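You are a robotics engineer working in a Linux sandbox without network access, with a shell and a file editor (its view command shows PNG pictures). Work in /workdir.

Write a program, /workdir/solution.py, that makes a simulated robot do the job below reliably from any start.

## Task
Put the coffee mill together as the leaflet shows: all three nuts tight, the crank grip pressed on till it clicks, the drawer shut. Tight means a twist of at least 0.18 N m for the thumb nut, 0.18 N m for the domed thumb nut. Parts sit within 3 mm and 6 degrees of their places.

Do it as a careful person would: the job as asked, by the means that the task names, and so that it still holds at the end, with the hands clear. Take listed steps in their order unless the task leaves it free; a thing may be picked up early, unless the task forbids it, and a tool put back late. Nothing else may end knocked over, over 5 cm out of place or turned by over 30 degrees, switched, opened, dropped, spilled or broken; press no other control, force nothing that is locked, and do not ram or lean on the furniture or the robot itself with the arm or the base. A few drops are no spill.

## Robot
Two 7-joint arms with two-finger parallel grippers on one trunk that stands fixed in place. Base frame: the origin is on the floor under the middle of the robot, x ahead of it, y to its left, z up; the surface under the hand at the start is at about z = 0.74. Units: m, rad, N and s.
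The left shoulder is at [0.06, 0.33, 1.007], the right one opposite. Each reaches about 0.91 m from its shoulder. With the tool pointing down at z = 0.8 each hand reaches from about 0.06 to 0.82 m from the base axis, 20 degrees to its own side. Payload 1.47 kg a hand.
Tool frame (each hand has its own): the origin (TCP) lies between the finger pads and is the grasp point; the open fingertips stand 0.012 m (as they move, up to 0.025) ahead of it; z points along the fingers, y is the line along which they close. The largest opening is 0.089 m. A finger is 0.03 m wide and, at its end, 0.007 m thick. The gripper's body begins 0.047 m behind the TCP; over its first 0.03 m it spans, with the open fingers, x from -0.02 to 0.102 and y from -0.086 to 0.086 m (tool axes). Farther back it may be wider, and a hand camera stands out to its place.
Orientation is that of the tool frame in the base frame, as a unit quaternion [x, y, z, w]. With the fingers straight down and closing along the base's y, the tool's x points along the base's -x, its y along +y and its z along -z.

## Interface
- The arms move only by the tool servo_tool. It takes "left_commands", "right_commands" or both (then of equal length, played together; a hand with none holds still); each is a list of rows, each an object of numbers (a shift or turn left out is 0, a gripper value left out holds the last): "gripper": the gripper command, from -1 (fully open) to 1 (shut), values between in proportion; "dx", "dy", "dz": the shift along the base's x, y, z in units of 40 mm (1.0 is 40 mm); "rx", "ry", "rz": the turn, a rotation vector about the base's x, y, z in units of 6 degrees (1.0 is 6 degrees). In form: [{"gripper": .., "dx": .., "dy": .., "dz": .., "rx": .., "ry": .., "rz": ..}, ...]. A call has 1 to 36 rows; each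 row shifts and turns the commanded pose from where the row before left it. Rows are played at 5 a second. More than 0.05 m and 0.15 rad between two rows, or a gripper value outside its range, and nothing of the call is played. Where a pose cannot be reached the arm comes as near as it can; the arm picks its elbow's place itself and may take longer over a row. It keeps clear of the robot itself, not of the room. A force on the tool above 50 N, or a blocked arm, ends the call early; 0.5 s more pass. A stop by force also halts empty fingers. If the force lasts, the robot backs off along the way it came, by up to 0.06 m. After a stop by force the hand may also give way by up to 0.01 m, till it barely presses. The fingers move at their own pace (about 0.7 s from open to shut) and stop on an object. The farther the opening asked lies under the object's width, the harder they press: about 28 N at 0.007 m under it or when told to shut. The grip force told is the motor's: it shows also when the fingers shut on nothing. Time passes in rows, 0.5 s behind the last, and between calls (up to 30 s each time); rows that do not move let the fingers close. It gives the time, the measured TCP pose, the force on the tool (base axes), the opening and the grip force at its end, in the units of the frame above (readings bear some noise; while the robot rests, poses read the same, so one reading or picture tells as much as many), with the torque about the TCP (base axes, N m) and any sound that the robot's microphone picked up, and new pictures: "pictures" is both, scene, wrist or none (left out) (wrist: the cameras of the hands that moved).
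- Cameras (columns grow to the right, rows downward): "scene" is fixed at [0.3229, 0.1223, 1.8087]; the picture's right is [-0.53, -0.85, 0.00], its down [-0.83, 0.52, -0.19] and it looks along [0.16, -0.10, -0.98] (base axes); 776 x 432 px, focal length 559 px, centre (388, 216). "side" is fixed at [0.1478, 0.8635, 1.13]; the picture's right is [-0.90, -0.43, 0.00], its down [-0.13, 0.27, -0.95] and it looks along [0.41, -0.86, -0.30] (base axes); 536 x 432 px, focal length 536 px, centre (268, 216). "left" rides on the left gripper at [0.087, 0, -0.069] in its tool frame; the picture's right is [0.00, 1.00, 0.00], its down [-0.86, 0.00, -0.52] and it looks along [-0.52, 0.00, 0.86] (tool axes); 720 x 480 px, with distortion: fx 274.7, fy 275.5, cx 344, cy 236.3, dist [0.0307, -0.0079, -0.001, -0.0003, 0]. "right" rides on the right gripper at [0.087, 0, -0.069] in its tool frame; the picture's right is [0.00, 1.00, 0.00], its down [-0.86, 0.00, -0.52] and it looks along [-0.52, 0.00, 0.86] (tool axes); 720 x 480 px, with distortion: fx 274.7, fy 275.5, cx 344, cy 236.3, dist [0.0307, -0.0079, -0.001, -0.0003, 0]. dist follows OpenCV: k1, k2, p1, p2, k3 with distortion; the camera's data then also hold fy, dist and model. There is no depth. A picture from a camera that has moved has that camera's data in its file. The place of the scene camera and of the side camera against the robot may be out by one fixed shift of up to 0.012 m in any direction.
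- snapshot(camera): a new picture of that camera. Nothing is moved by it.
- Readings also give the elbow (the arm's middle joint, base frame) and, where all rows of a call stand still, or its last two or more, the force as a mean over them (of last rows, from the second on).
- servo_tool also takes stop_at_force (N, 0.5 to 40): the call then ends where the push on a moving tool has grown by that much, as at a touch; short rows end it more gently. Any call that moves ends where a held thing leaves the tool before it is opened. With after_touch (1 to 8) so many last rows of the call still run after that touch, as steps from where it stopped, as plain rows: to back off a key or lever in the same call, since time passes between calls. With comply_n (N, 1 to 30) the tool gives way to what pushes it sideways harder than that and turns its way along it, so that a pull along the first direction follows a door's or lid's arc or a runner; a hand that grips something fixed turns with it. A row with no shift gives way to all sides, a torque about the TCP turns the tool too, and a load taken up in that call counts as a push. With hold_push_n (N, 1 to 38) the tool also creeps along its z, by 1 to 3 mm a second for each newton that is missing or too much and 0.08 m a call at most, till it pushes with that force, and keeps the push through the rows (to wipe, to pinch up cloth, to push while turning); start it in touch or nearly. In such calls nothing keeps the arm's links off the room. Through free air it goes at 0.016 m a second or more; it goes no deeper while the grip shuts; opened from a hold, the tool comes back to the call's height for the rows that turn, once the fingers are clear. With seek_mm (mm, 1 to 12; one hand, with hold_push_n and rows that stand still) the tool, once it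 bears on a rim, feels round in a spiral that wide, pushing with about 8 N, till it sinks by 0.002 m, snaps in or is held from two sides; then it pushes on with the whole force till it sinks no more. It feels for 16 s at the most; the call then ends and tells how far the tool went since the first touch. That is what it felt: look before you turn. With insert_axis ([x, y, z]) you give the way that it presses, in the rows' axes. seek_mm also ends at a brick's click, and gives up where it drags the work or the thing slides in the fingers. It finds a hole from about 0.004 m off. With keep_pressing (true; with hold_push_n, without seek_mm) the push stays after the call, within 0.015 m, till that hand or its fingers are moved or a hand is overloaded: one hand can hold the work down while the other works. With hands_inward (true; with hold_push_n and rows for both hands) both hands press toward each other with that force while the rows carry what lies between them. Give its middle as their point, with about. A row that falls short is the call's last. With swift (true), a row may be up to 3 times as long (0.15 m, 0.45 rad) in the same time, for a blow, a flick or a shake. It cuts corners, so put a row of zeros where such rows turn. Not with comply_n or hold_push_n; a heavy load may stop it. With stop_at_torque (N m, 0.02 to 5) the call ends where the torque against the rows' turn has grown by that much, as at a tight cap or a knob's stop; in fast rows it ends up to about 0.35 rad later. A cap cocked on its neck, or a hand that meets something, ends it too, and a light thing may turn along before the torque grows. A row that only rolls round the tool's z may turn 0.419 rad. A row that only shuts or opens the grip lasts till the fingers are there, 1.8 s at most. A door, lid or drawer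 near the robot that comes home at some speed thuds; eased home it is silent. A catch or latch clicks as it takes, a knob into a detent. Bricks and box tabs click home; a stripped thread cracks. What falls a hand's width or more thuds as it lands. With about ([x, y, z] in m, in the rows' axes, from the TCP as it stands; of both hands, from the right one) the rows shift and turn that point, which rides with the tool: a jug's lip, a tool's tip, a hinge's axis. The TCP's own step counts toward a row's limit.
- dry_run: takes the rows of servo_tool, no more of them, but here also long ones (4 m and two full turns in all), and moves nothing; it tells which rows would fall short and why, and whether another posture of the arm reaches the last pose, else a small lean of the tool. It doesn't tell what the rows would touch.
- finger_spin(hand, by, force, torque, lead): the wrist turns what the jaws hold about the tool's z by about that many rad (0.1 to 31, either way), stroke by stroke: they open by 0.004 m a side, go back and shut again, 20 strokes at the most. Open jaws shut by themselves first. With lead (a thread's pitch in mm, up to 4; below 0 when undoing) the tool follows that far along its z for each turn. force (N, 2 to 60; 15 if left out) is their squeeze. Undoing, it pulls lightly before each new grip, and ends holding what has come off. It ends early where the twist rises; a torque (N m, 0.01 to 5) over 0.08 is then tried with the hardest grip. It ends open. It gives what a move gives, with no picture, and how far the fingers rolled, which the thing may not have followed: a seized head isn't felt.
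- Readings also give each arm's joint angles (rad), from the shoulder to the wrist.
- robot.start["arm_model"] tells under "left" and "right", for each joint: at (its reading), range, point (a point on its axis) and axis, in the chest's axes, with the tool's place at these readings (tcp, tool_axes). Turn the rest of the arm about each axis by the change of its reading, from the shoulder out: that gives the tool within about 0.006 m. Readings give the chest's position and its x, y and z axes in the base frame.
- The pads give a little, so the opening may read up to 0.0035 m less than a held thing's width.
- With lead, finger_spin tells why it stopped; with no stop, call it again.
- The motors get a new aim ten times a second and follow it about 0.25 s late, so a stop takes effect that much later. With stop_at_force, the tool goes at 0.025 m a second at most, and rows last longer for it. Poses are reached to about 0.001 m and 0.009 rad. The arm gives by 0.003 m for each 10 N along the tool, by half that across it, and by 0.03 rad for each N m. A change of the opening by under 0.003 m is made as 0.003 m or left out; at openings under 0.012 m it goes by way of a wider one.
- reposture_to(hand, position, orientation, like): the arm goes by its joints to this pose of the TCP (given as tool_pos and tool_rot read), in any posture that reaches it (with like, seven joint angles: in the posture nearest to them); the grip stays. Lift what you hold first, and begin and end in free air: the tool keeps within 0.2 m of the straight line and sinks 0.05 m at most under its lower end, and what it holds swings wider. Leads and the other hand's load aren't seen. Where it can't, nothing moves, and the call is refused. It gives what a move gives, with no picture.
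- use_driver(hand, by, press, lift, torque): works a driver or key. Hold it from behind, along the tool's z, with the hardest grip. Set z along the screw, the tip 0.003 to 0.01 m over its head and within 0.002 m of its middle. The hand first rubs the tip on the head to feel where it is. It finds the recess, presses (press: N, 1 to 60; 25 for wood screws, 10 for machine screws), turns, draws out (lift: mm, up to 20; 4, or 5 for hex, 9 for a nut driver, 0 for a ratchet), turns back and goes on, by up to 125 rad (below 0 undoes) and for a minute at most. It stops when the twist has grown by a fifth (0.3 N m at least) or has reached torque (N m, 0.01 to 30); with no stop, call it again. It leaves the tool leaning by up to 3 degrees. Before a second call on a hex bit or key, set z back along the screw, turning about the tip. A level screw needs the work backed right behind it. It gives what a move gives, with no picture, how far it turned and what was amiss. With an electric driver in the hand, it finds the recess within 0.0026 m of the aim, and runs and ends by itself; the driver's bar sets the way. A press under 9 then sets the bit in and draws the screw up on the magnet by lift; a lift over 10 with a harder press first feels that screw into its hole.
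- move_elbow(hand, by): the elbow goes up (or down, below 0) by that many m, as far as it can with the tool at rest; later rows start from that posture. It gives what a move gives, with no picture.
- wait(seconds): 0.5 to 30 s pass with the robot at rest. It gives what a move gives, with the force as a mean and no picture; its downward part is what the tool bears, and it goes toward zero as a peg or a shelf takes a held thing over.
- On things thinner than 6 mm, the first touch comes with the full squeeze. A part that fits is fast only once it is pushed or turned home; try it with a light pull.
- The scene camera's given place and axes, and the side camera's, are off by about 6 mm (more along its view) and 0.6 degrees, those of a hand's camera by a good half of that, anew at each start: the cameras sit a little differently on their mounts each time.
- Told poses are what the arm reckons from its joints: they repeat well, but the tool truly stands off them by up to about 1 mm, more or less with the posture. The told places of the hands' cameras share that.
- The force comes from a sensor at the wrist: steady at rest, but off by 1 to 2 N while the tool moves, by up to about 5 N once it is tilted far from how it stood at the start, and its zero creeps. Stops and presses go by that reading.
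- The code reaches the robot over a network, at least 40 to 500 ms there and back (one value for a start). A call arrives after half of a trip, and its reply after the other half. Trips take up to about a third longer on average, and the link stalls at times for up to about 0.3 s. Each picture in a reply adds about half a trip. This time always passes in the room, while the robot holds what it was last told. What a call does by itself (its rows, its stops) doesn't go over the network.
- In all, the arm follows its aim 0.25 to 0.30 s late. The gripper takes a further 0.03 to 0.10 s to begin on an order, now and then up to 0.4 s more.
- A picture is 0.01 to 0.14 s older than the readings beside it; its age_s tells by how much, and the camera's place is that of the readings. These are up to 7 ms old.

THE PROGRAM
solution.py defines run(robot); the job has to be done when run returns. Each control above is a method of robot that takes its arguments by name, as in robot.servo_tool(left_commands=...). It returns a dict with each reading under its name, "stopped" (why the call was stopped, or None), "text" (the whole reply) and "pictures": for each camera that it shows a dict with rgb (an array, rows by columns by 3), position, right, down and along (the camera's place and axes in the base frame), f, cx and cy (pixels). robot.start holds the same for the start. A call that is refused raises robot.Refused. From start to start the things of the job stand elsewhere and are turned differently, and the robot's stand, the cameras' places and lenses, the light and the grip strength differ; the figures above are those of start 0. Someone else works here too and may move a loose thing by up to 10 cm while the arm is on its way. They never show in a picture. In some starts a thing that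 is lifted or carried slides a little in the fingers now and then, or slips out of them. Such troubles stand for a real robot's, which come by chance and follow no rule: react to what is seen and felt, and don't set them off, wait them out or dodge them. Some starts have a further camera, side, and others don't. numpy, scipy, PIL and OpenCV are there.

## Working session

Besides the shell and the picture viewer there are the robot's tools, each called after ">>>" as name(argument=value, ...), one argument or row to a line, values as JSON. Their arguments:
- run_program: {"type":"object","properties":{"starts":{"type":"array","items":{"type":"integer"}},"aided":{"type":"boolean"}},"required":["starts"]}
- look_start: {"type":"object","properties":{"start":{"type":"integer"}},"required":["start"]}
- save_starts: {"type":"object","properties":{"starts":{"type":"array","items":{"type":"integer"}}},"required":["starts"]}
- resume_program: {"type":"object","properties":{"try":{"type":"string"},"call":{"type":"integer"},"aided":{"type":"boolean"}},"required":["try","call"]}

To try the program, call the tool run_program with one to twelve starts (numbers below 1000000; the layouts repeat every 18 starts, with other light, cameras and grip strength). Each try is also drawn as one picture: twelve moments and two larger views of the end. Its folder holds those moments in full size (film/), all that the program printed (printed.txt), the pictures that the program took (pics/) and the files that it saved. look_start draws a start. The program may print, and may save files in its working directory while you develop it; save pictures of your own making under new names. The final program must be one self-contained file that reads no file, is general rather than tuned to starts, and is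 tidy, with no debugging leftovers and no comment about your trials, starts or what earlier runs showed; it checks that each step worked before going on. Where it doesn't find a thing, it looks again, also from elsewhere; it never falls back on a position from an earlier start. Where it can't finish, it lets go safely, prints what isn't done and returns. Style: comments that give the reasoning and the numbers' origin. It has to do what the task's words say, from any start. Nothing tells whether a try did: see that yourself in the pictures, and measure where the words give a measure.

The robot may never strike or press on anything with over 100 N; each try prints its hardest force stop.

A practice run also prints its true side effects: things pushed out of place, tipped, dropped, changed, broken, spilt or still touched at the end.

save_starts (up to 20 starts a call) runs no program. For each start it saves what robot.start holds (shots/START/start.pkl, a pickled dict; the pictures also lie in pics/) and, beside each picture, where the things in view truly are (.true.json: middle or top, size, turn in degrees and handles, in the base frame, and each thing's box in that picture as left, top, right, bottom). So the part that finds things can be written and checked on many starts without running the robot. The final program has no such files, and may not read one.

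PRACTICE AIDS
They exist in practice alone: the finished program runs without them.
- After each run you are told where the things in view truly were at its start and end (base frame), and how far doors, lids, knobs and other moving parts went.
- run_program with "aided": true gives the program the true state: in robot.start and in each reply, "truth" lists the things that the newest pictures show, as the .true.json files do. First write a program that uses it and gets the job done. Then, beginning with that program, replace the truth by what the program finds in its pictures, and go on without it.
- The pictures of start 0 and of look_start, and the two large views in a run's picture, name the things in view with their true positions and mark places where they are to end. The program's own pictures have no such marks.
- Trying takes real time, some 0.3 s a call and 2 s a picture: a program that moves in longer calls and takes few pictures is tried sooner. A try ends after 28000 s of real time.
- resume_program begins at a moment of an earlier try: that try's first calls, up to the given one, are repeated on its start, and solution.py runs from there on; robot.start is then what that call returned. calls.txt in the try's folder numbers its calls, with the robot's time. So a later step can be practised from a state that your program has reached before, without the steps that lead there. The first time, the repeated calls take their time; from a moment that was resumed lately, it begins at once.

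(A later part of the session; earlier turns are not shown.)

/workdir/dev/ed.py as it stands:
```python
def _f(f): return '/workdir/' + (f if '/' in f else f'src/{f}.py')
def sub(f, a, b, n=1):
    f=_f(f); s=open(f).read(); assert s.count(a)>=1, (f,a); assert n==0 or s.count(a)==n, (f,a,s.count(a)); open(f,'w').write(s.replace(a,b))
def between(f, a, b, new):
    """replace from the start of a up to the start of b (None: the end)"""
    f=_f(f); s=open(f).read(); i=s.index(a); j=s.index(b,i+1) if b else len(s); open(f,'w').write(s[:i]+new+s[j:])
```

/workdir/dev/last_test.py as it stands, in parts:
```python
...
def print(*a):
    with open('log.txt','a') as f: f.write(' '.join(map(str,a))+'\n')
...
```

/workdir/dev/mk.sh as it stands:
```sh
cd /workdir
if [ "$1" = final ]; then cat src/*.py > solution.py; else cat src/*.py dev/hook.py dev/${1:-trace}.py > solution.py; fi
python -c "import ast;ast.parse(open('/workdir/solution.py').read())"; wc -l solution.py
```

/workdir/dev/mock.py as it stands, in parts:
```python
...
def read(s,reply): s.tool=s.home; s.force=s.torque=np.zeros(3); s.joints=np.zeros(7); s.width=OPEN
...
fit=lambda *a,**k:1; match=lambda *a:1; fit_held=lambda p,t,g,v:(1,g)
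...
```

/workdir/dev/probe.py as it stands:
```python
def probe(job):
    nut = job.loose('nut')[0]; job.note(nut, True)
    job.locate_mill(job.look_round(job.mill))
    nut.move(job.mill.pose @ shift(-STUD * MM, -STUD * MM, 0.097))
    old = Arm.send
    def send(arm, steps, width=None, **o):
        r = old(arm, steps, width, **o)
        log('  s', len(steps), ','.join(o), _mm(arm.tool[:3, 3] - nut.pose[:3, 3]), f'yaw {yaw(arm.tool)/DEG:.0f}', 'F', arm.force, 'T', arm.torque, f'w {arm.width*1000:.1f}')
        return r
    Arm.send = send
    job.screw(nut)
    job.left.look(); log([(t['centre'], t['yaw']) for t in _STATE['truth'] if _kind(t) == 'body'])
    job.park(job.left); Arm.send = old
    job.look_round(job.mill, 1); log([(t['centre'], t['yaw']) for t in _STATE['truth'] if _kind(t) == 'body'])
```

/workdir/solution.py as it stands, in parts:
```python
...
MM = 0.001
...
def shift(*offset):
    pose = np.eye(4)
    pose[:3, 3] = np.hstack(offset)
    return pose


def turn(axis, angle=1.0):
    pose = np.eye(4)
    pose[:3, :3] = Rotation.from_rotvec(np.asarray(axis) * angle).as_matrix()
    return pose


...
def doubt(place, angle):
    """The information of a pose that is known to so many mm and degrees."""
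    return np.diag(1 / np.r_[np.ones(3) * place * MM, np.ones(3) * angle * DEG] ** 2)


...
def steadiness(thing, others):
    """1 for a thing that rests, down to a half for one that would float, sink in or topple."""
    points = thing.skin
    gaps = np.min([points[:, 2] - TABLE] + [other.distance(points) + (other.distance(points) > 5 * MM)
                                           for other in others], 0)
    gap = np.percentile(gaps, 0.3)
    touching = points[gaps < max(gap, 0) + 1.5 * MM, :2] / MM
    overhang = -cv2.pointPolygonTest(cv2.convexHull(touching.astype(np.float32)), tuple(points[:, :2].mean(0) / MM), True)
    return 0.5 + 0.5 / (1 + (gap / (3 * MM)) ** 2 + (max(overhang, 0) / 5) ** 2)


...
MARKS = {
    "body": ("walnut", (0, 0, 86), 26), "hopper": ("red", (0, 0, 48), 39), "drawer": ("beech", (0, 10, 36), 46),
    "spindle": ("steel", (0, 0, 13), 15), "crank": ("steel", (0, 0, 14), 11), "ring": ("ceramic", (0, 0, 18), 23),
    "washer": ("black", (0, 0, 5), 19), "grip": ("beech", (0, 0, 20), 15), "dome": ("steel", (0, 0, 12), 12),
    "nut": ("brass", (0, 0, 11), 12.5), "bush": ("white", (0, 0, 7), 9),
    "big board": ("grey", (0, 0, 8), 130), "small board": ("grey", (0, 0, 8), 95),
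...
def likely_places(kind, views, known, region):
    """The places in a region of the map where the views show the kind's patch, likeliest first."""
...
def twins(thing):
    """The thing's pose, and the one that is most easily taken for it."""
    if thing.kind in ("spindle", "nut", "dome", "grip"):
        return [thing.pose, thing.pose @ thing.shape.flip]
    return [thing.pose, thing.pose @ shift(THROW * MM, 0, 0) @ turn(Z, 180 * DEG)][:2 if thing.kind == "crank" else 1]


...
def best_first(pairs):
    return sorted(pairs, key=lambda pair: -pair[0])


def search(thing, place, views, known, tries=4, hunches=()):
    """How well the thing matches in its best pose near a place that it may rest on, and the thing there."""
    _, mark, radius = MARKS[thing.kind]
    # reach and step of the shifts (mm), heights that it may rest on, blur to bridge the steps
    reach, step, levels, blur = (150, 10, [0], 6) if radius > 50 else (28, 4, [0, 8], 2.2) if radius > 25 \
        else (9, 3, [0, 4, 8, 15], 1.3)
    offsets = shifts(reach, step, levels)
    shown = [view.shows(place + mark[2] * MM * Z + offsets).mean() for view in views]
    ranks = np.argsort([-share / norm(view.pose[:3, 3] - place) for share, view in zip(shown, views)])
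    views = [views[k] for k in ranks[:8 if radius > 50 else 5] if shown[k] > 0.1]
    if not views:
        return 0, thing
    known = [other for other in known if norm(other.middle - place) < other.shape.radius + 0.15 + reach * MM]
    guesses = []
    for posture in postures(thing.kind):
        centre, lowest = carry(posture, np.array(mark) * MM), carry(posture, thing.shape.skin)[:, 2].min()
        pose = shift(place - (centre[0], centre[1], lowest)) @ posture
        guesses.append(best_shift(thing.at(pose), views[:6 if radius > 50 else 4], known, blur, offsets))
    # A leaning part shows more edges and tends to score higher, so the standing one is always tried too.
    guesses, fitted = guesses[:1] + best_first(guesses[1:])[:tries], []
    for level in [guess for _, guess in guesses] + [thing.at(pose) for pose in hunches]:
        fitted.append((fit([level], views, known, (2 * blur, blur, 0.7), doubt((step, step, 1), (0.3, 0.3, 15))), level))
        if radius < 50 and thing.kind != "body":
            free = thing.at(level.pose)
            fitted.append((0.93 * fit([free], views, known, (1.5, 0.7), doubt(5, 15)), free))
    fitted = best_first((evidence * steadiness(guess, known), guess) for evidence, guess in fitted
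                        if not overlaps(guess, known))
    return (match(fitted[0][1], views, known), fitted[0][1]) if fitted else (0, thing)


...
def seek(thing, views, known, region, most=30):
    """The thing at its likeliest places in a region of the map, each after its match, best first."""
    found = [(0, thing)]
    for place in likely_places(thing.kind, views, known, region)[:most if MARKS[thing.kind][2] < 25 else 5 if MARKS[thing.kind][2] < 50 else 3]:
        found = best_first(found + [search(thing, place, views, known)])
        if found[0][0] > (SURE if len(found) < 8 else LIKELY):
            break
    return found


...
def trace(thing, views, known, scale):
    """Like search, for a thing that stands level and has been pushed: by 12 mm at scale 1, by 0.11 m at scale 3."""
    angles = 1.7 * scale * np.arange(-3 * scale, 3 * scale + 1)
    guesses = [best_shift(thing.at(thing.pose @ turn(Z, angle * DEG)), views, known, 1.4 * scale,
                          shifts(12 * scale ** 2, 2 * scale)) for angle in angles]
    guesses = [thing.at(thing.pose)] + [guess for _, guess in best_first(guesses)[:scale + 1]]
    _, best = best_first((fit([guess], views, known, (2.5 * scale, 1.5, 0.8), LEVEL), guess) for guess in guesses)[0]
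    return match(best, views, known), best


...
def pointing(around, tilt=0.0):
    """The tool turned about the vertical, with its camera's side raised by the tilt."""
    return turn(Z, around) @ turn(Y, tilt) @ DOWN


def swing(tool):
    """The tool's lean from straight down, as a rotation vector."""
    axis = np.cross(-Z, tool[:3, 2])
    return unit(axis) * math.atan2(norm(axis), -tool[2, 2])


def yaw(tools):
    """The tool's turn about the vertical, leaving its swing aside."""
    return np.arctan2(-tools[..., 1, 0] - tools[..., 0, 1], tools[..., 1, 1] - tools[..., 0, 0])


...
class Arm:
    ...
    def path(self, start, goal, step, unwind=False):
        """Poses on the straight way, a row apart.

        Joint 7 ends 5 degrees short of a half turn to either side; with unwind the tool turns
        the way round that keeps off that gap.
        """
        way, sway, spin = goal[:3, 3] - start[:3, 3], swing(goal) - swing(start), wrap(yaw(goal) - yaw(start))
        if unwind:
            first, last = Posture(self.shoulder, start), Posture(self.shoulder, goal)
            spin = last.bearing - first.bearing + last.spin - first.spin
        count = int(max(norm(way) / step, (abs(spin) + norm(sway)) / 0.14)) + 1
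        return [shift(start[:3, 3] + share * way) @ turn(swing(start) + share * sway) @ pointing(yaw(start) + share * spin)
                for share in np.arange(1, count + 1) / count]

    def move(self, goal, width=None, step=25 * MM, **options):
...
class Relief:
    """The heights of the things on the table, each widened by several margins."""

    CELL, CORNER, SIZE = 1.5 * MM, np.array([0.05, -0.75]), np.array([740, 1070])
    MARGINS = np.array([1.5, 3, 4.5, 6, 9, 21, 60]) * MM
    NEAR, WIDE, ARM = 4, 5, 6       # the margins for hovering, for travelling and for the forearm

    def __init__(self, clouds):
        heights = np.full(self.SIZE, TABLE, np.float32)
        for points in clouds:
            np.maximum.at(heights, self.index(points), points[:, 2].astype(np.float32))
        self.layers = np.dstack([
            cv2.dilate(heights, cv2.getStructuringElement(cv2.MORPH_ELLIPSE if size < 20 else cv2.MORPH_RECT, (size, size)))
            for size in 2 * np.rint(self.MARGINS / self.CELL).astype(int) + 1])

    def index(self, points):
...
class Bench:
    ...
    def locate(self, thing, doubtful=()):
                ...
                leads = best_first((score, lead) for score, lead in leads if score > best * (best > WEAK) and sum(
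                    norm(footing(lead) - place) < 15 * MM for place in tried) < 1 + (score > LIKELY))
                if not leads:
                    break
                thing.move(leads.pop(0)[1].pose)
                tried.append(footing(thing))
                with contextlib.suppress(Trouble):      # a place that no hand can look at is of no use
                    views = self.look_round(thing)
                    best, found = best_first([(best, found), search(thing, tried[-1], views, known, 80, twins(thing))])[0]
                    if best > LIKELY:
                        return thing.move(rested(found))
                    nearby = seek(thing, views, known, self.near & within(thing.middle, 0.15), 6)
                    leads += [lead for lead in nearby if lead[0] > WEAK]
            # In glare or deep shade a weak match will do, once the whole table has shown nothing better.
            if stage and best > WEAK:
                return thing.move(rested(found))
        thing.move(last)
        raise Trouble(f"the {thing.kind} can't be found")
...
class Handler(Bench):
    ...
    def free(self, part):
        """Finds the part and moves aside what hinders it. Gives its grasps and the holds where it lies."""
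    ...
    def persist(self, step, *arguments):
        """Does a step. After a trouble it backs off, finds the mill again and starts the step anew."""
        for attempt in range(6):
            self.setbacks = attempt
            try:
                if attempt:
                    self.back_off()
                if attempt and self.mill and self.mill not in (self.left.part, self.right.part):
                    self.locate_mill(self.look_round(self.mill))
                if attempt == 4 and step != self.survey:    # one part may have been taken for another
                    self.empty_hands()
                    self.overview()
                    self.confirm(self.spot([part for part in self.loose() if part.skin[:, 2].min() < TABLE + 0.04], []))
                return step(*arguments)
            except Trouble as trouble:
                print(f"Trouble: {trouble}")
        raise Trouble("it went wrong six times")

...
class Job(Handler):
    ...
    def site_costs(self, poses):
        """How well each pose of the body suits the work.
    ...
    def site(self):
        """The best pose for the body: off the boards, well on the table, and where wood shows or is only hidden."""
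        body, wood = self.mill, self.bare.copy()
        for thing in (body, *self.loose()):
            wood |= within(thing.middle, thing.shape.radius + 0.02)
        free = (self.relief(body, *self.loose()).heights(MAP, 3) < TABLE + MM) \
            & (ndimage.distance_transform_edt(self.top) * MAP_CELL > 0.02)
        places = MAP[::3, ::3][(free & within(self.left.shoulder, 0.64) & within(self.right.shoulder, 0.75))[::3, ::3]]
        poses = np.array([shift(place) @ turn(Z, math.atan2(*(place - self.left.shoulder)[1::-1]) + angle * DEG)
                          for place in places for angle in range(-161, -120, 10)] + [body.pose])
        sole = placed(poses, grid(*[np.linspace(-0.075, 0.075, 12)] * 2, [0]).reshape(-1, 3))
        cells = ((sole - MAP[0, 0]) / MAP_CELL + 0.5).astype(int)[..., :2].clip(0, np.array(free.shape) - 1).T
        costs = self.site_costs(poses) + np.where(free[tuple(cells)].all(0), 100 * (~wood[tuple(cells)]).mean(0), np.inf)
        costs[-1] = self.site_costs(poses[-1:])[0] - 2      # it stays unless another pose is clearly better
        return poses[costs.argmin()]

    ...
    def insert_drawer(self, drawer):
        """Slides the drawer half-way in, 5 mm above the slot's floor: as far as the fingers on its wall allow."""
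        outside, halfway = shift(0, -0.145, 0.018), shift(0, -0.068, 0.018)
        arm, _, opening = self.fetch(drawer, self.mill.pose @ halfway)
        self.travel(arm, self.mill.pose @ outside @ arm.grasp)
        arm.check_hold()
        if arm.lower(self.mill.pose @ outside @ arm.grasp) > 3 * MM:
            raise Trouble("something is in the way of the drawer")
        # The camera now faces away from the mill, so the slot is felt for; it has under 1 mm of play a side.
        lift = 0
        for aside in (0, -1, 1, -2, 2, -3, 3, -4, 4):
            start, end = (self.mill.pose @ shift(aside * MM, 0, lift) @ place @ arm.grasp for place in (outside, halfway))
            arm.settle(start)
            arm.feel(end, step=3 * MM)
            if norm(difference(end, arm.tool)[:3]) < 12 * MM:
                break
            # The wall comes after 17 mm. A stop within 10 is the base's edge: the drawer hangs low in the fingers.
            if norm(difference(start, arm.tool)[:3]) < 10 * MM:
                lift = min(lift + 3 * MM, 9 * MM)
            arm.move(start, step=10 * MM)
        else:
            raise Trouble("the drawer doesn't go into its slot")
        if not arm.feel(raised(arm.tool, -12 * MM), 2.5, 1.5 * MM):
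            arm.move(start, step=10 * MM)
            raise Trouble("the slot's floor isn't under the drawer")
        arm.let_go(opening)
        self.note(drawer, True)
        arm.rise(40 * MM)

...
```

```bash
cd /workdir; rm -rf /tmp/src_ctx10; cp -r src /tmp/src_ctx10; cat > /tmp/e.py <<'EOF'
exec(open('/workdir/dev/ed.py').read())
sub('f_plan','    NEAR, WIDE, ARM = 4, 5, 6       # the margins for hovering, for travelling and for the forearm',
    '    WIDE, ARM = 5, 6        # which margins are for travelling and for the forearm')
sub('f_plan','''        self.layers = np.dstack([
            cv2.dilate(heights, cv2.getStructuringElement(cv2.MORPH_ELLIPSE if size < 20 else cv2.MORPH_RECT, (size, size)))
            for size in 2 * np.rint(self.MARGINS / self.CELL).astype(int) + 1])
''','''        brushes = [cv2.getStructuringElement(cv2.MORPH_ELLIPSE if size < 20 else cv2.MORPH_RECT, (size, size))
                   for size in 2 * np.rint(self.MARGINS / self.CELL).astype(int) + 1]
        self.layers = np.dstack([cv2.dilate(heights, brush) for brush in brushes])
''')
sub('d_find','''    touching = points[gaps < max(gap, 0) + 1.5 * MM, :2] / MM
    overhang = -cv2.pointPolygonTest(cv2.convexHull(touching.astype(np.float32)), tuple(points[:, :2].mean(0) / MM), True)
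''','''    support = cv2.convexHull((points[gaps < max(gap, 0) + 1.5 * MM, :2] / MM).astype(np.float32))
    overhang = -cv2.pointPolygonTest(support, tuple(points[:, :2].mean(0) / MM), True)
''')
sub('d_find','''        fitted.append((fit([level], views, known, (2 * blur, blur, 0.7), doubt((step, step, 1), (0.3, 0.3, 15))), level))
''','''        evidence = fit([level], views, known, (2 * blur, blur, 0.7), doubt((step, step, 1), (0.3, 0.3, 15)))
        fitted.append((evidence, level))
''')
sub('d_find','''    found = [(0, thing)]
    for place in likely_places(thing.kind, views, known, region)[:most if MARKS[thing.kind][2] < 25 else 5 if MARKS[thing.kind][2] < 50 else 3]:
''','''    found, radius = [(0, thing)], MARKS[thing.kind][2]
    if radius >= 25:        # a large patch is seldom mistaken, so a few places will do
        most = 5 if radius < 50 else 3
    for place in likely_places(thing.kind, views, known, region)[:most]:
''')
sub('d_find','''    """Like search, for a thing that stands level and has been pushed: by 12 mm at scale 1, by 0.11 m at scale 3."""''',
 '''    """Like search, for a thing that stands level and is off its pose by up to 12 mm times the scale's square."""''')
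sub('e_arm','''        return [shift(start[:3, 3] + share * way) @ turn(swing(start) + share * sway) @ pointing(yaw(start) + share * spin)
                for share in np.arange(1, count + 1) / count]
''','''        return [shift(start[:3, 3] + share * way) @ turn(swing(start) + share * sway)
                @ pointing(yaw(start) + share * spin) for share in np.arange(1, count + 1) / count]
''')
sub('g_bench','''                    best, found = best_first([(best, found), search(thing, tried[-1], views, known, 80, twins(thing))])[0]
''','''                    closer = search(thing, tried[-1], views, known, 80, twins(thing))
                    best, found = best_first([(best, found), closer])[0]
''')
sub('i_job','''        costs = self.site_costs(poses) + np.where(free[tuple(cells)].all(0), 100 * (~wood[tuple(cells)]).mean(0), np.inf)
''','''        clear, unseen = free[tuple(cells)].all(0), (~wood[tuple(cells)]).mean(0)
        costs = np.where(clear, self.site_costs(poses) + 100 * unseen, np.inf)
''')
sub('i_job','''            start, end = (self.mill.pose @ shift(aside * MM, 0, lift) @ place @ arm.grasp for place in (outside, halfway))
''','''            slot = self.mill.pose @ shift(aside * MM, 0, lift)
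            start, end = slot @ outside @ arm.grasp, slot @ halfway @ arm.grasp
''')
sub('h_handle','''            except Trouble as trouble:
                print(f"Trouble: {trouble}")
''','''            except (Trouble, ValueError, cv2.error) as trouble:     # the latter two: a fit with nothing to go by
                print(f"Trouble: {trouble}")
''')
EOF
python /tmp/e.py; awk 'length>120{print FILENAME": "FNR": "length}' src/*.py; sh dev/mk.sh final; python -m pyflakes solution.py 2>/dev/null; grep -n -i -E "trial|start [0-9]|earlier run|practice|debug" solution.py; cat dev/par.sh; timeout 550 sh dev/par.sh dev/mock.py 0 4 2>&1 | tail -20
```

```text
2081 solution.py
export OMP_NUM_THREADS=1 OPENBLAS_NUM_THREADS=1
f=$1; shift; python $f 0 "$@" > /tmp/o0.txt 2>&1 & python $f 1 "$@" > /tmp/o1.txt 2>&1; wait; cat /tmp/o0.txt /tmp/o1.txt
0 30 s body[l t0 s-73>t0 s33 0+0+1] put[0.48 0.11] spindle[l t0 s4>t0 s-1 0+0+0] ring[l t14 s-127>t30 s29 1+3+2] hopper[r t1 s84>t0 s-45 0+1+0] nut[l t4 s34>t0 s-82 1+1+1] stroke75 nut[l t3 s23>t0 s51 1+1+1] stroke75 bush[l t1 s-75>t0 s-1 1+1+1] washer[l t3 s57>t0 s-1 4+1+3] crank[r t9 s-96>t0 s-45 1+1+0] dome[l t3 s-27>t0 s-1 1+1+0] stroke125 fork r t75 s-51 grip[r t1 s76>t0 s-6 0+1+0] drawer[l t1 s60>t0 s107 1+2+0] !!! put the drawer in: the slot's floor isn't under the drawer
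4 30 s body[l t0 s75>t0 s35 1+1+1] put[0.41 0.01] spindle[l t0 s6>t0 s-6 0+0+0] ring[l t30 s-120>t30 s39 2+3+2] hopper[r t0 s77>t0 s-48 1+1+0] nut[l t3 s-2>t0 s-72 1+1+1] stroke75 nut[l t1 s-6>t0 s60 1+1+1] stroke75 bush[l t4 s-49>t0 s-6 1+1+1] washer[r t29 s-22>t45 s-3 5+2+2] crank[r t4 s-39>t0 s-48 1+1+0] dome[r t1 s39>t0 s-3 1+1+1] stroke125 fork r t75 s-41 grip[r t1 s-6>t0 s4 1+1+0] drawer[l t1 s95>t0 s122 1+2+0] !!! put the drawer in: the slot's floor isn't under the drawer
```

>>> run_program(
  starts=[93,94,97,100,101],
)

```text
start 93: the program ran to its end; ended at 1874 s after 1019 calls; force stops 0; side effects: none; picture: runs/036_start93/film.png
truly, at the start (base frame, m): coffee mill body middle [0.604, 0.097, 0.791], turned 167.0 degrees; burr spindle middle [0.464, -0.033, 0.808], turned -81.0 degrees; ring burr middle [0.577, -0.044, 0.76], turned 65.0 degrees; red hopper middle [0.541, -0.296, 0.772], turned -96.0 degrees; white bush middle [0.5, 0.443, 0.754], turned 64.0 degrees; thrust washer middle [0.575, -0.168, 0.752], turned -96.0 degrees; crank middle [0.454, -0.279, 0.764], turned -96.0 degrees; grounds drawer middle [0.625, 0.41, 0.772], turned -70.0 degrees; thumb nut middle [0.507, 0.384, 0.756], turned -12.0 degrees; thumb nut middle [0.575, 0.281, 0.756], turned -13.0 degrees; domed thumb nut middle [0.508, -0.161, 0.759], turned -101.0 degrees; crank grip middle [0.446, -0.192, 0.765], turned -10.0 degrees; grey drying board middle [0.566, 0.365, 0.744], turned -79.0 degrees; grey drying board middle [0.522, -0.203, 0.748], turned -96.0 degrees
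truly, at the end (base frame, m): coffee mill body middle [0.489, 0.123, 0.791], turned 175.0 degrees; burr spindle middle [0.488, 0.123, 0.864], turned -9.0 degrees; ring burr middle [0.489, 0.124, 0.824], turned 166.0 degrees; red hopper middle [0.488, 0.123, 0.85], turned 175.0 degrees; white bush middle [0.488, 0.123, 0.88], turned -8.0 degrees; thrust washer middle [0.488, 0.123, 0.89], turned -4.0 degrees; crank middle [0.445, 0.124, 0.903], turned 179.0 degrees; grounds drawer middle [0.49, 0.144, 0.777], turned 175.0 degrees; thumb nut middle [0.545, 0.17, 0.839], turned -7.0 degrees; thumb nut middle [0.432, 0.076, 0.839], turned -173.0 degrees; domed thumb nut middle [0.486, 0.123, 0.923], turned -98.0 degrees; crank grip middle [0.401, 0.124, 0.914], turned -19.0 degrees; grey drying board middle [0.566, 0.365, 0.744], turned -79.0 degrees; grey drying board middle [0.522, -0.203, 0.748], turned -96.0 degrees
The mill is put together.

start 94: the program ran to its end; ended at 1695 s after 931 calls; force stops 0; side effects: none; picture: runs/036_start94/film.png
truly, at the start (base frame, m): coffee mill body middle [0.741, 0.214, 0.791], turned -114.0 degrees; burr spindle middle [0.583, 0.04, 0.8], turned 6.0 degrees; ring burr middle [0.714, 0.015, 0.76], turned 13.0 degrees; red hopper middle [0.721, -0.183, 0.772], turned -90.0 degrees; white bush middle [0.616, 0.343, 0.754], turned -126.0 degrees; thrust washer middle [0.799, -0.041, 0.749], turned 141.0 degrees; crank middle [0.561, -0.114, 0.754], turned 161.0 degrees; grounds drawer middle [0.761, 0.514, 0.772], turned -158.0 degrees; thumb nut middle [0.627, 0.487, 0.756], turned 152.0 degrees; thumb nut middle [0.668, 0.34, 0.756], turned -159.0 degrees; domed thumb nut middle [0.61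, -0.02, 0.759], turned 76.0 degrees; crank grip middle [0.685, -0.08, 0.765], turned 75.0 degrees
truly, at the end (base frame, m): coffee mill body middle [0.593, 0.178, 0.791], turned -173.0 degrees; burr spindle middle [0.592, 0.179, 0.864], turned 59.0 degrees; ring burr middle [0.593, 0.179, 0.824], turned -161.0 degrees; red hopper middle [0.592, 0.179, 0.85], turned -173.0 degrees; white bush middle [0.592, 0.179, 0.88], turned -102.0 degrees; thrust washer middle [0.592, 0.179, 0.89], turned -161.0 degrees; crank middle [0.55, 0.174, 0.903], turned -173.0 degrees; grounds drawer middle [0.591, 0.2, 0.777], turned -173.0 degrees; thumb nut middle [0.547, 0.121, 0.839], turned 22.0 degrees; thumb nut middle [0.638, 0.236, 0.839], turned -138.0 degrees; domed thumb nut middle [0.591, 0.179, 0.923], turned -180.0 degrees; crank grip middle [0.507, 0.168, 0.915], turned 99.0 degrees
The mill is put together.

start 97: the program ran to its end; ended at 1801 s after 997 calls; force stops 0; side effects: none; picture: runs/036_start97/film.png
truly, at the start (base frame, m): coffee mill body middle [0.655, 0.114, 0.791], turned 167.0 degrees; burr spindle middle [0.535, -0.065, 0.809], turned -90.0 degrees; ring burr middle [0.699, -0.064, 0.757], turned 63.0 degrees; red hopper middle [0.618, -0.275, 0.772], turned -90.0 degrees; white bush middle [0.514, 0.36, 0.754], turned -140.0 degrees; thrust washer middle [0.64, -0.145, 0.752], turned -90.0 degrees; crank middle [0.685, -0.129, 0.76], turned 6.0 degrees; grounds drawer middle [0.656, 0.425, 0.772], turned 46.0 degrees; thumb nut middle [0.598, 0.239, 0.756], turned 74.0 degrees; thumb nut middle [0.551, 0.385, 0.756], turned -74.0 degrees; domed thumb nut middle [0.483, -0.194, 0.752], turned 153.0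 degrees; crank grip middle [0.513, -0.137, 0.765], turned 57.0 degrees; grey drying board middle [0.59, -0.185, 0.748], turned -90.0 degrees; grey drying board middle [0.609, 0.336, 0.744], turned -80.0 degrees
truly, at the end (base frame, m): coffee mill body middle [0.49, 0.094, 0.791], turned 177.0 degrees; burr spindle middle [0.49, 0.094, 0.864], turned -11.0 degrees; ring burr middle [0.49, 0.095, 0.824], turned 34.0 degrees; red hopper middle [0.491, 0.095, 0.85], turned 178.0 degrees; white bush middle [0.491, 0.094, 0.88], turned -114.0 degrees; thrust washer middle [0.491, 0.095, 0.89], turned -91.0 degrees; crank middle [0.448, 0.096, 0.903], turned 178.0 degrees; grounds drawer middle [0.492, 0.115, 0.777], turned 177.0 degrees; thumb nut middle [0.545, 0.144, 0.839], turned 107.0 degrees; thumb nut middle [0.436, 0.044, 0.839], turned 128.0 degrees; domed thumb nut middle [0.49, 0.094, 0.923], turned -140.0 degrees; crank grip middle [0.405, 0.098, 0.915], turned 84.0 degrees; grey drying board middle [0.61, 0.336, 0.744], turned -80.0 degrees
The mill is put together.

start 100: the program ran to its end; ended at 2012 s after 1047 calls; force stops 0; side effects: none; picture: runs/036_start100/film.png
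truly, at the start (base frame, m): coffee mill body middle [0.553, 0.067, 0.791], turned -103.0 degrees; burr spindle middle [0.435, -0.115, 0.809], turned -90.0 degrees; ring burr middle [0.604, -0.074, 0.756], turned 28.0 degrees; red hopper middle [0.518, -0.325, 0.772], turned -90.0 degrees; white bush middle [0.516, 0.278, 0.754], turned -176.0 degrees; thrust washer middle [0.609, -0.205, 0.744], turned -86.0 degrees; crank middle [0.396, -0.254, 0.759], turned -58.0 degrees; grounds drawer middle [0.477, 0.379, 0.772], turned 87.0 degrees; thumb nut middle [0.46, 0.172, 0.752], turned 174.0 degrees; thumb nut middle [0.433, 0.249, 0.756], turned -11.0 degrees; domed thumb nut middle [0.539, -0.189, 0.759], turned -66.0 degrees; crank grip middle [0.398, -0.162, 0.765], turned -80.0 degrees; grey drying board middle [0.49, -0.235, 0.748], turned -90.0 degrees; grey drying board middle [0.52, 0.29, 0.744], turned -90.0 degrees
truly, at the end (base frame, m): coffee mill body middle [0.535, 0.063, 0.791], turned -163.0 degrees; burr spindle middle [0.534, 0.063, 0.864], turned 14.0 degrees; ring burr middle [0.535, 0.064, 0.824], turned -146.0 degrees; red hopper middle [0.534, 0.064, 0.85], turned -162.0 degrees; white bush middle [0.534, 0.063, 0.88], turned 101.0 degrees; thrust washer middle [0.534, 0.063, 0.89], turned -58.0 degrees; crank middle [0.493, 0.05, 0.903], turned -161.0 degrees; grounds drawer middle [0.529, 0.084, 0.777], turned -163.0 degrees; thumb nut middle [0.569, 0.128, 0.839], turned -174.0 degrees; thumb nut middle [0.501, -0.002, 0.839], turned -164.0 degrees; domed thumb nut middle [0.533, 0.063, 0.923], turned -158.0 degrees; crank grip middle [0.452, 0.036, 0.914], turned -72.0 degrees; grey drying board middle [0.52, 0.29, 0.744],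 turned -90.0 degrees; grey drying board middle [0.49, -0.235, 0.748], turned -90.0 degrees; red napkin middle [0.658, -0.521, 0.761], its own corners [[0.663, -0.502, 0.741], [0.754, -0.545, 0.742], [0.722, -0.44, 0.741], [0.557, -0.484, 0.741]], 33% lying open
The mill is put together.

start 101: the program ran to its end; ended at 3415 s after 1818 calls; force stops 0; side effects: none; picture: runs/036_start101/film.png
truly, at the start (base frame, m): coffee mill body middle [0.635, 0.144, 0.791], turned 96.0 degrees; burr spindle middle [0.492, 0.028, 0.808], turned 180.0 degrees; ring burr middle [0.598, 0.003, 0.76], turned -26.0 degrees; red hopper middle [0.568, -0.225, 0.772], turned -90.0 degrees; white bush middle [0.527, 0.464, 0.754], turned -24.0 degrees; thrust washer middle [0.458, -0.047, 0.752], turned -110.0 degrees; crank middle [0.59, -0.118, 0.757], turned 176.0 degrees; grounds drawer middle [0.643, 0.489, 0.771], turned -122.0 degrees; thumb nut middle [0.486, 0.402, 0.756], turned -124.0 degrees; thumb nut middle [0.553, 0.303, 0.756], turned -143.0 degrees; domed thumb nut middle [0.45, -0.206, 0.759], turned 66.0 degrees; crank grip middle [0.505, -0.128, 0.765], turned 19.0 degrees; grey drying board middle [0.54, -0.135, 0.748], turned -90.0 degrees
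truly, at the end (base frame, m): coffee mill body middle [0.496, 0.171, 0.791], turned -177.0 degrees; burr spindle middle [0.496, 0.171, 0.864], turned -125.0 degrees; ring burr middle [0.496, 0.171, 0.824], turned 102.0 degrees; red hopper middle [0.497, 0.171, 0.85], turned -177.0 degrees; white bush middle [0.497, 0.171, 0.88], turned -34.0 degrees; thrust washer middle [0.496, 0.171, 0.89], turned -28.0 degrees; crank middle [0.454, 0.169, 0.903], turned -177.0 degrees; grounds drawer middle [0.496, 0.192, 0.777], turned -177.0 degrees; thumb nut middle [0.545, 0.226, 0.839], turned -87.0 degrees; thumb nut middle [0.447, 0.116, 0.839], turned 31.0 degrees; domed thumb nut middle [0.496, 0.171, 0.923], turned 171.0 degrees; crank grip middle [0.411, 0.167, 0.915], turned 59.0 degrees; grey drying board middle [0.566, 0.388, 0.744], turned -98.0 degrees
Trouble: the bush can't be found
Trouble: there is no place to set the bush down
Trouble: the bush can't be found
Trouble: there is no place to set the bush down
Trouble: there is no place to set the bush down
The mill is put together.
```

View /workdir/runs/036_start101/film.png

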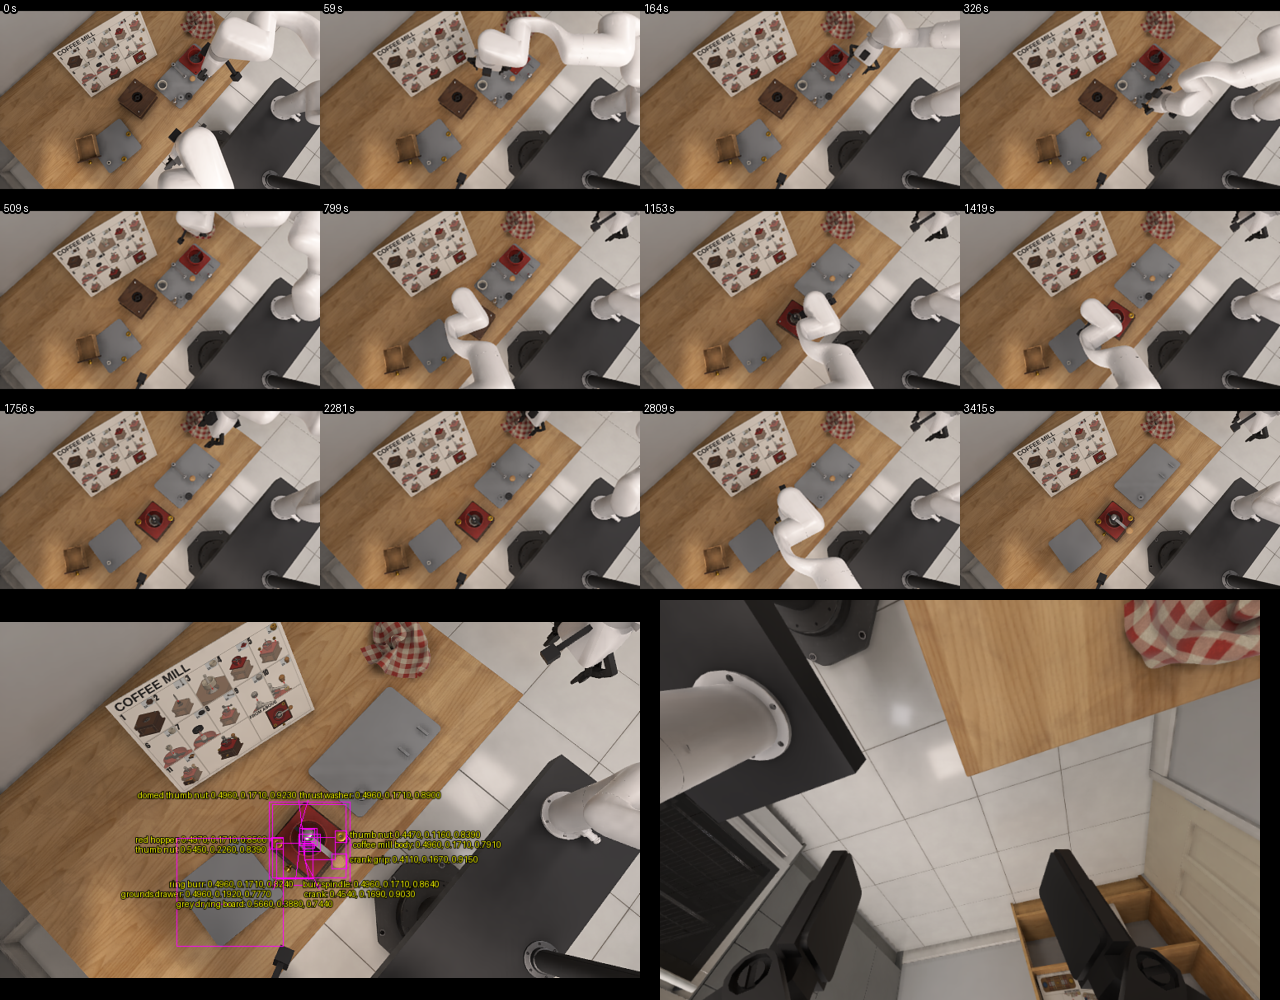

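```bash
cd /workdir; ls runs/036_start101 runs/036_start101/film; ls runs/036_start101/pics | wc -l; head -c 1500 runs/036_start101/calls.txt; cat dev/probe.sh; cat dev/hook.py | head -80
```

```text
runs/036_start101:
calls.txt
film
film.png
pics
printed.txt
solution.py

runs/036_start101/film:
00_0s.png
01_59s.png
02_164s.png
03_326s.png
04_509s.png
05_799s.png
06_1153s.png
07_1419s.png
08_1756s.png
09_2281s.png
10_2809s.png
11_3415s.png
744
1 5.7 s dry_run
2 9.7 s servo_tool
3 9.8 s dry_run
4 12.8 s servo_tool
5 12.9 s snapshot
6 13.2 s dry_run
7 16.3 s servo_tool
8 16.5 s snapshot
9 16.8 s dry_run
10 20.3 s servo_tool
11 20.4 s snapshot
12 20.8 s dry_run
13 23.1 s servo_tool
14 23.2 s snapshot
15 23.5 s dry_run
16 27.1 s servo_tool
17 27.2 s snapshot
18 27.5 s dry_run
19 30.8 s servo_tool
20 31.0 s snapshot
21 31.3 s dry_run
22 38.4 s servo_tool
23 40.8 s reposture_to
24 41.0 s dry_run
25 44.7 s servo_tool
26 44.9 s snapshot
27 45.2 s dry_run
28 48.3 s servo_tool
29 48.4 s snapshot
30 48.7 s dry_run
31 52.4 s servo_tool
32 52.6 s snapshot
33 52.9 s dry_run
34 55.2 s servo_tool
35 55.4 s snapshot
36 55.7 s dry_run
37 59.4 s servo_tool
38 59.5 s snapshot
39 59.9 s dry_run
40 63.4 s servo_tool
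41 63.5 s snapshot
42 93.8 s dry_run
43 97.7 s servo_tool
44 97.9 s snapshot
45 98.2 s dry_run
46 102.5 s servo_tool
47 102.6 s snapshot
48 102.9 s dry_run
49 107.0 s servo_tool
50 107.2 s snapshot
51 113.0 s dry_run
52 117.0 s servo_tool
53 118.5 s reposture_to
54 118.7 s dry_run
55 121.7 s servo_tool
56 121.9 s snapshot
57 122.2 s dry_run
58 126.7 s servo_tool
59 126.8 s snapshot
60 127.2 s dry_run
61 131.7 s servo_tool
62 131.8 s snapshot
63 142.2 s dry_run
64 148.9 s servo_tool
65 149.1 s dry_run
66 152.6 s servo_tool
67 152.8 s snapshot
68 153.1 s dry_run
69 158.4 s servo_tool
70 158.6 s snapshot
71 158.9 s dry_run
72 163.8 s servo_tool
73 164.0 s snapshot
74 166.8 s dry_run
75 167.7 s servo_tool
76 170.0 s servo_tool
7cd /workdir; sh dev/mk.sh; echo "RESUME='/workdir/runs/$1/state$2.pkl'" >> solution.py; cat dev/probe.py >> solution.py


# ---- dev hook
import pickle, time, os, traceback
np.set_printoptions(precision=4, suppress=True, linewidth=200)
_T0 = time.process_time()
_STATE = {'t': 0, 'n': 0, 'truth': {}, 'calls': 0, 'bench': None}
def log(*a):
    with open('log.txt', 'a') as f: f.write(f"[{_STATE['calls']} {_STATE['t']:.0f}s] " + ' '.join(map(str, a)) + '\n')
_KIND = {'coffee mill body':'body','burr spindle':'spindle','ring burr':'ring','red hopper':'hopper','white bush':'bush','thrust washer':'washer','crank':'crank','grounds drawer':'drawer','thumb nut':'nut','domed thumb nut':'dome','crank grip':'grip','coffee mill leaflet':'leaflet'}
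def _kind(t):
    if t['name'] == 'grey drying board': return 'big board' if max(t['size']) > 0.3 else 'small board'
    return _KIND.get(t['name'])
class _Spy:
    def __init__(s, r): s.r = r; s.start = r.start; s.Refused = r.Refused; _STATE['last'] = None
    def __getattr__(s, name):
        def call(**kw):
            _STATE['calls'] += 1
            o = getattr(s.r, name)(**kw)
            if 't' in o: _STATE['t'] = o['t']
            if name == 'snapshot':
                _STATE['last'] = o['pictures'][kw['camera']]; _STATE['truth'] = o.get('truth') or []
            odd = {k: v for k, v in o.items() if k not in ('text', 'pictures', 'truth', 't') and not k.startswith(('left_', 'right_', 'chest')) and 'joints allow' not in k and 'so far' not in k and v and 'asked' not in str(v)}
            if odd: log('   !', name, str(odd)[:330])
            return o
        return call
_look = Arm.look
def _dump_look(arm):
    v = _look(arm); v.number = _STATE['n']; _STATE['n'] += 1; b = _STATE['bench']
    pic = dict(_STATE['last']); pic['rgb'] = cv2.imencode('.png', pic['rgb'])[1]
    pickle.dump(dict(pic=pic, hand=arm.name, width=arm.width, mount=arm.eye.mount, wood=arm.eye.wood, tool=arm.tool, joints=arm.joints, truth=_STATE['truth'], call=_STATE['calls'],
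                     label=_STATE.get('label'), held=arm.part and arm.part.kind, grasp=arm.grasp, taken=arm.taken, things=[(t.kind, t.pose) for t in b.things]), open(f'v{v.number:03d}.pkl', 'wb'))
    return v
Arm.look = _dump_look
_init = Bench.__init__
def _init2(s, robot): _STATE['bench'] = s; _init(s, robot)
Bench.__init__ = _init2
def verr(thing):
    T = [t for t in _STATE['truth'] if _kind(t) == thing.kind]
    if not T: return f'{thing.middle} lean {lean(thing.pose)/DEG:.0f}'
    t = min(T, key=lambda t: norm(thing.middle - t['centre']))
    return f"err {np.round((thing.middle - t['centre']) * 1000, 1)} lean {lean(thing.pose)/DEG:.0f}/{t['tilt']}" + ('' if thing.shape.turned else f" yaw {wrap(heading(thing.pose)/DEG - t['yaw'], 360):.1f}")
```

```bash
cd /workdir; ls runs/036_start101/pics | head -30 | tr '\n' ' '; echo; cat runs/036_start101/pics/$(ls runs/036_start101/pics | grep json | sed -n 5p); echo; cat dev/v.py; echo ------; cat dev/far.py
```

```text
000_left.json 000_left.png 000_right.json 000_right.png 000_scene.json 000_scene.png 000_side.json 000_side.png 007_left.json 007_left.png 010_left.json 010_left.png 014_left.json 014_left.png 017_left.json 017_left.png 021_left.json 021_left.png 024_left.json 024_left.png 032_right.json 032_right.png 035_right.json 035_right.png 039_right.json 039_right.png 042_right.json 042_right.png 046_right.json 046_right.png 
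{"position": [0.5109, 0.3218, 1.0693], "right": [-0.6176, 0.7865, 0.0015], "down": [0.6368, 0.4988, 0.588], "along": [0.4617, 0.364, -0.8089], "f": 274.7, "cx": 344.0, "cy": 236.3, "fy": 275.5, "dist": [0.0307, -0.0079, -0.001, -0.0003, 0], "model": "radial", "age_s": 0.024}
import sys,glob,pickle,time,os
sys.path.insert(0,'/workdir/dev')
from data import *
for f in sorted(glob.glob('/workdir/src/[a-z]_*.py')): exec(compile(open(f).read(),f,'exec'))
KIND={'coffee mill body':'body','burr spindle':'spindle','ring burr':'ring','red hopper':'hopper','white bush':'bush','thrust washer':'washer','crank':'crank','grounds drawer':'drawer','thumb nut':'nut','domed thumb nut':'dome','crank grip':'grip','coffee mill leaflet':'leaflet'}
def kind_of(t):
    if t['name']=='grey drying board': return 'big board' if max(t['size'])>0.3 else 'small board'
    return KIND.get(t['name'])
def eyes_of(s,cal=True):
    E={}
    for h in HANDS:
        E[h]=Eye(); f=fixof(s,h)
        if cal and f is not None: E[h].mount=shift(f[:3])@turn(f[3:])
    return E
def loadview(f,E):
    pic,tr,last=pickle.load(open(f,'rb'))
    h=min(HANDS,key=lambda h:norm(np.array(last[h+'_tool_pos'])-pic['position']))
    v=View(pic,E[h],last[h+'_gripper_width']); v.hand=h; v.truth=tr; v.last=last; v.name=os.path.basename(f)[:-4]; return v
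def survey(s,E): return [loadview(f'{folder(s)}/s{k}_{h}.pkl',E) for k in (0,1,3,4) for h in HANDS]
def setwood(E,V):
    for h in HANDS:
        px=np.vstack([v.light[~v.outside&~v.fingers][::7] for v in V if v.eye is E[h]])
        m=(px[:,0]>1.3*px[:,1])&(px[:,1]>1.4*px[:,2])&(px[:,0]<3*px[:,1])
        E[h].wood=np.median(px[m],0).astype(np.float32)
def draw(v,things,c=None,half=None,out=400,others=(),gam=0.42):
    c=v.project(things[0].middle) if c is None else c
    half=half or max(14,things[0].shape.radius*1.15*v.focal[0]/carry(inverse(v.pose),things[0].middle)[2])
    sc=out/(2*half); M=np.array([[sc,0,out/2-sc*c[0]],[0,sc,out/2-sc*c[1]]])
    im=cv2.warpAffine(((v.light/v.eye.wood*[0.5,0.3,0.13]*1.2).clip(0,1)**gam*255).astype(np.uint8)[:,:,::-1].copy(),M,(out,out),flags=cv2.INTER_CUBIC)
    for t in things:
        p,n=visible_edges(v,t,[o for o in (*things,*others) if o is not t],2)
        for q in v.project(p)@M[:,:2].T+M[:,2]: cv2.circle(im,(int(q[0]*16),int(q[1]*16)),10,(0,255,0),-1,cv2.LINE_AA,4)
    return im
def stack(ims,cols):
    H=max(i.shape[0] for i in ims);W=max(i.shape[1] for i in ims)
    ims=[cv2.copyMakeBorder(i,0,H-i.shape[0]+2,0,W-i.shape[1]+2,0) for i in ims]
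    while len(ims)%cols: ims.append(ims[0]*0)
    return np.vstack([np.hstack(ims[i:i+cols]) for i in range(0,len(ims),cols)])
def truepose(t,shape):
    k=kind_of(t); R=turn(Z,t['yaw']*DEG)
    if k=='leaflet': return shift(t['centre'][:2],TABLE)@R@shift(0,-0.0965,0)
    if 'board' in k:
        if (t['size'][0]>t['size'][1]): R=R@turn(Z,90*DEG)
        return shift(t['centre'][:2],TABLE)@R
    return shift(t['centre'])@R@shift(-shape.middle)
def shapes():
    src=open('/workdir/src/b_shapes.py').read(); f='/tmp/shapes.pkl'
    if os.path.exists(f):
        a,b=pickle.load(open(f,'rb'))
        if a==src:
            S={}
            for k,d in b.items(): S[k]=Shape.__new__(Shape); S[k].__dict__=d
            return S
    S=make_shapes(); pickle.dump((src,{k:s.__dict__ for k,s in S.items()}),open(f,'wb')); return S
S=shapes()
def closeups(s,E,t):
    n=t['name'].replace(' ','_'); fs=sorted(glob.glob(f"{folder(s)}/c_{n}_*_[01].pkl"))
    fs=[f for f in fs if os.path.basename(f)[len(n)+3:].split('_')[0].lstrip('-').isdigit() and abs(int(os.path.basename(f)[len(n)+3:].split('_')[0])-t['centre'][1]*1000)<2]
    return [loadview(f,E) for f in fs]
def true_thing(t,V):
    # the truth gives no direction of tilt: try some
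    k=kind_of(t); sh=S[k]; th=Thing(k,sh,truepose(t,sh))
    if t['tilt']>1 and 'board' not in k:
        best=None
        for a in np.arange(0,360,15 if t['tilt']<170 else 360)*DEG:
            R=turn([math.cos(a),math.sin(a),0],t['tilt']*DEG); R=R@turn(Z,t['yaw']*DEG); R=R@turn(Z,wrap(t['yaw']*DEG-heading(R)))
            c=th.at(shift(t['centre'])@R@shift(-sh.middle)); sc=[]
            for v in V:
                p,n=visible_edges(v,c)
                if len(p)>8: sc.append(edge_offsets(v,p,n,1.5)[1].mean())
            if sc and (best is None or np.mean(sc)>best[0]): best=(np.mean(sc),c)
        th=best[1]
    return th
def perr(k,a,b):
    sh=S[k]; d=norm(carry(a,sh.middle)-carry(b,sh.middle))*1000
    if sh.turned:
        c=a[:3,2]@b[:3,2]; c=abs(c) if k in('ring','washer','bush') else c
        return d,math.acos(min(1,c))/DEG
    return d,min(norm(difference(a@turn(Z,q),b)[3:])/DEG for q in ((0,np.pi) if k in('hopper','small board') else (0,)))
def edge_offsets(v,p,n,spread):
    o,c=edges_across(v,p,n,int(2.5*spread)+1); m=c*np.exp(-0.5*(o/spread)**2); b=np.arange(len(p)),m.argmax(1); return o[b],m[b]
def level(th,z):
    p=th.pose; th.pose=shift(p[0,3],p[1,3],z)@turn(Z,heading(p))
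def rundir(n):
    return sorted(glob.glob(f'/workdir/runs/{n}*'))[-1]
def load(d,ns=None,E=None,cal=True):
    # views that the hook dumped; each has .d, the dump
    E=E or {h:Eye() for h in HANDS}; V=[]
    for f in (sorted(glob.glob(d+'/v[0-9]*.pkl')) if ns is None else [f'{d}/v{n:03d}.pkl' for n in ns]):
        D=pickle.load(open(f,'rb')); D['pic']['rgb']=cv2.imdecode(D['pic']['rgb'],1); e=E[D['hand']]
        if cal: e.mount,e.wood=D['mount'],D['wood']
        v=View(D['pic'],e,D['width']); v.d=D; V.append(v)
    return V
def labels(d):
    return [pickle.load(open(f,'rb'))['label'] for f in sorted(glob.glob(d+'/v[0-9]*.pkl'))]
def raw(v): return v.d['pic']['rgb'][:,:,::-1]
def tr_of(d): return pickle.load(open(d+'/truth.pkl','rb'))
def terr(th,T):
    c=[t for t in T if kind_of(t)==th.kind]
    if not c: return None,None
    t=min(c,key=lambda t:norm(th.middle-t['centre']))
    if th.kind=='leaflet': return t,(norm(th.pose[:2,3]-truepose(t,th.shape)[:2,3])*1000,wrap(heading(th.pose)/DEG-t['yaw'],360))
    d=norm((th.middle-t['centre'])*(1,1,'board' not in th.kind))*1000
    if th.shape.turned:
        l=lean(th.pose)/DEG; l=min(l,180-l) if th.kind in('ring','washer','bush') else l
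        return t,(d,l-t['tilt'])
    return t,(d,wrap(heading(th.pose)/DEG-t['yaw'],90 if 'board' in th.kind else 180 if th.kind=='hopper' else 360))
RUN26=sorted(glob.glob('/workdir/runs/026_*'),key=lambda d:int(d.split('start')[1]))
------
exec(open('dev/v.py').read())
def runs():
    out=[]
    for d in sorted(glob.glob('runs/02[6-9]_*')+glob.glob('runs/03[1-9]_*')+glob.glob('runs/0[4-9]*_*')):
        if os.path.exists(d+'/v012.pkl') and os.path.exists(d+'/log.txt') and 'STEP 0' in open(d+'/log.txt').read(300): out.append(d)
    return out
def setup(d):
    E={h:Eye() for h in HANDS}; V=load(d,range(12),E)
    n=len(glob.glob(d+'/v[0-9]*.pkl'))
    D=pickle.load(open(d+'/v012.pkl','rb'))
    T={}
    for v in V:
        for t in v.d['truth']: T[(t['name'],round(t['centre'][0],2),round(t['centre'][1],2))]=t
    for h in HANDS: E[h].mount=np.eye(4); E[h].wood=wood_colour([v for v in V if v.eye is E[h]])
    bare,top=table_maps(V); near=top&(within(SHOULDER,0.84)|within(SHOULDER*(1,-1,1),0.84))
    things=[Thing(k,S[k],p) for k,p in D['things']]; body=things[0]
    fit([body],V,(),(6,3,1.5,1),LEVEL,list(E.values()))
    return V,list(T.values()),things,near,top
```

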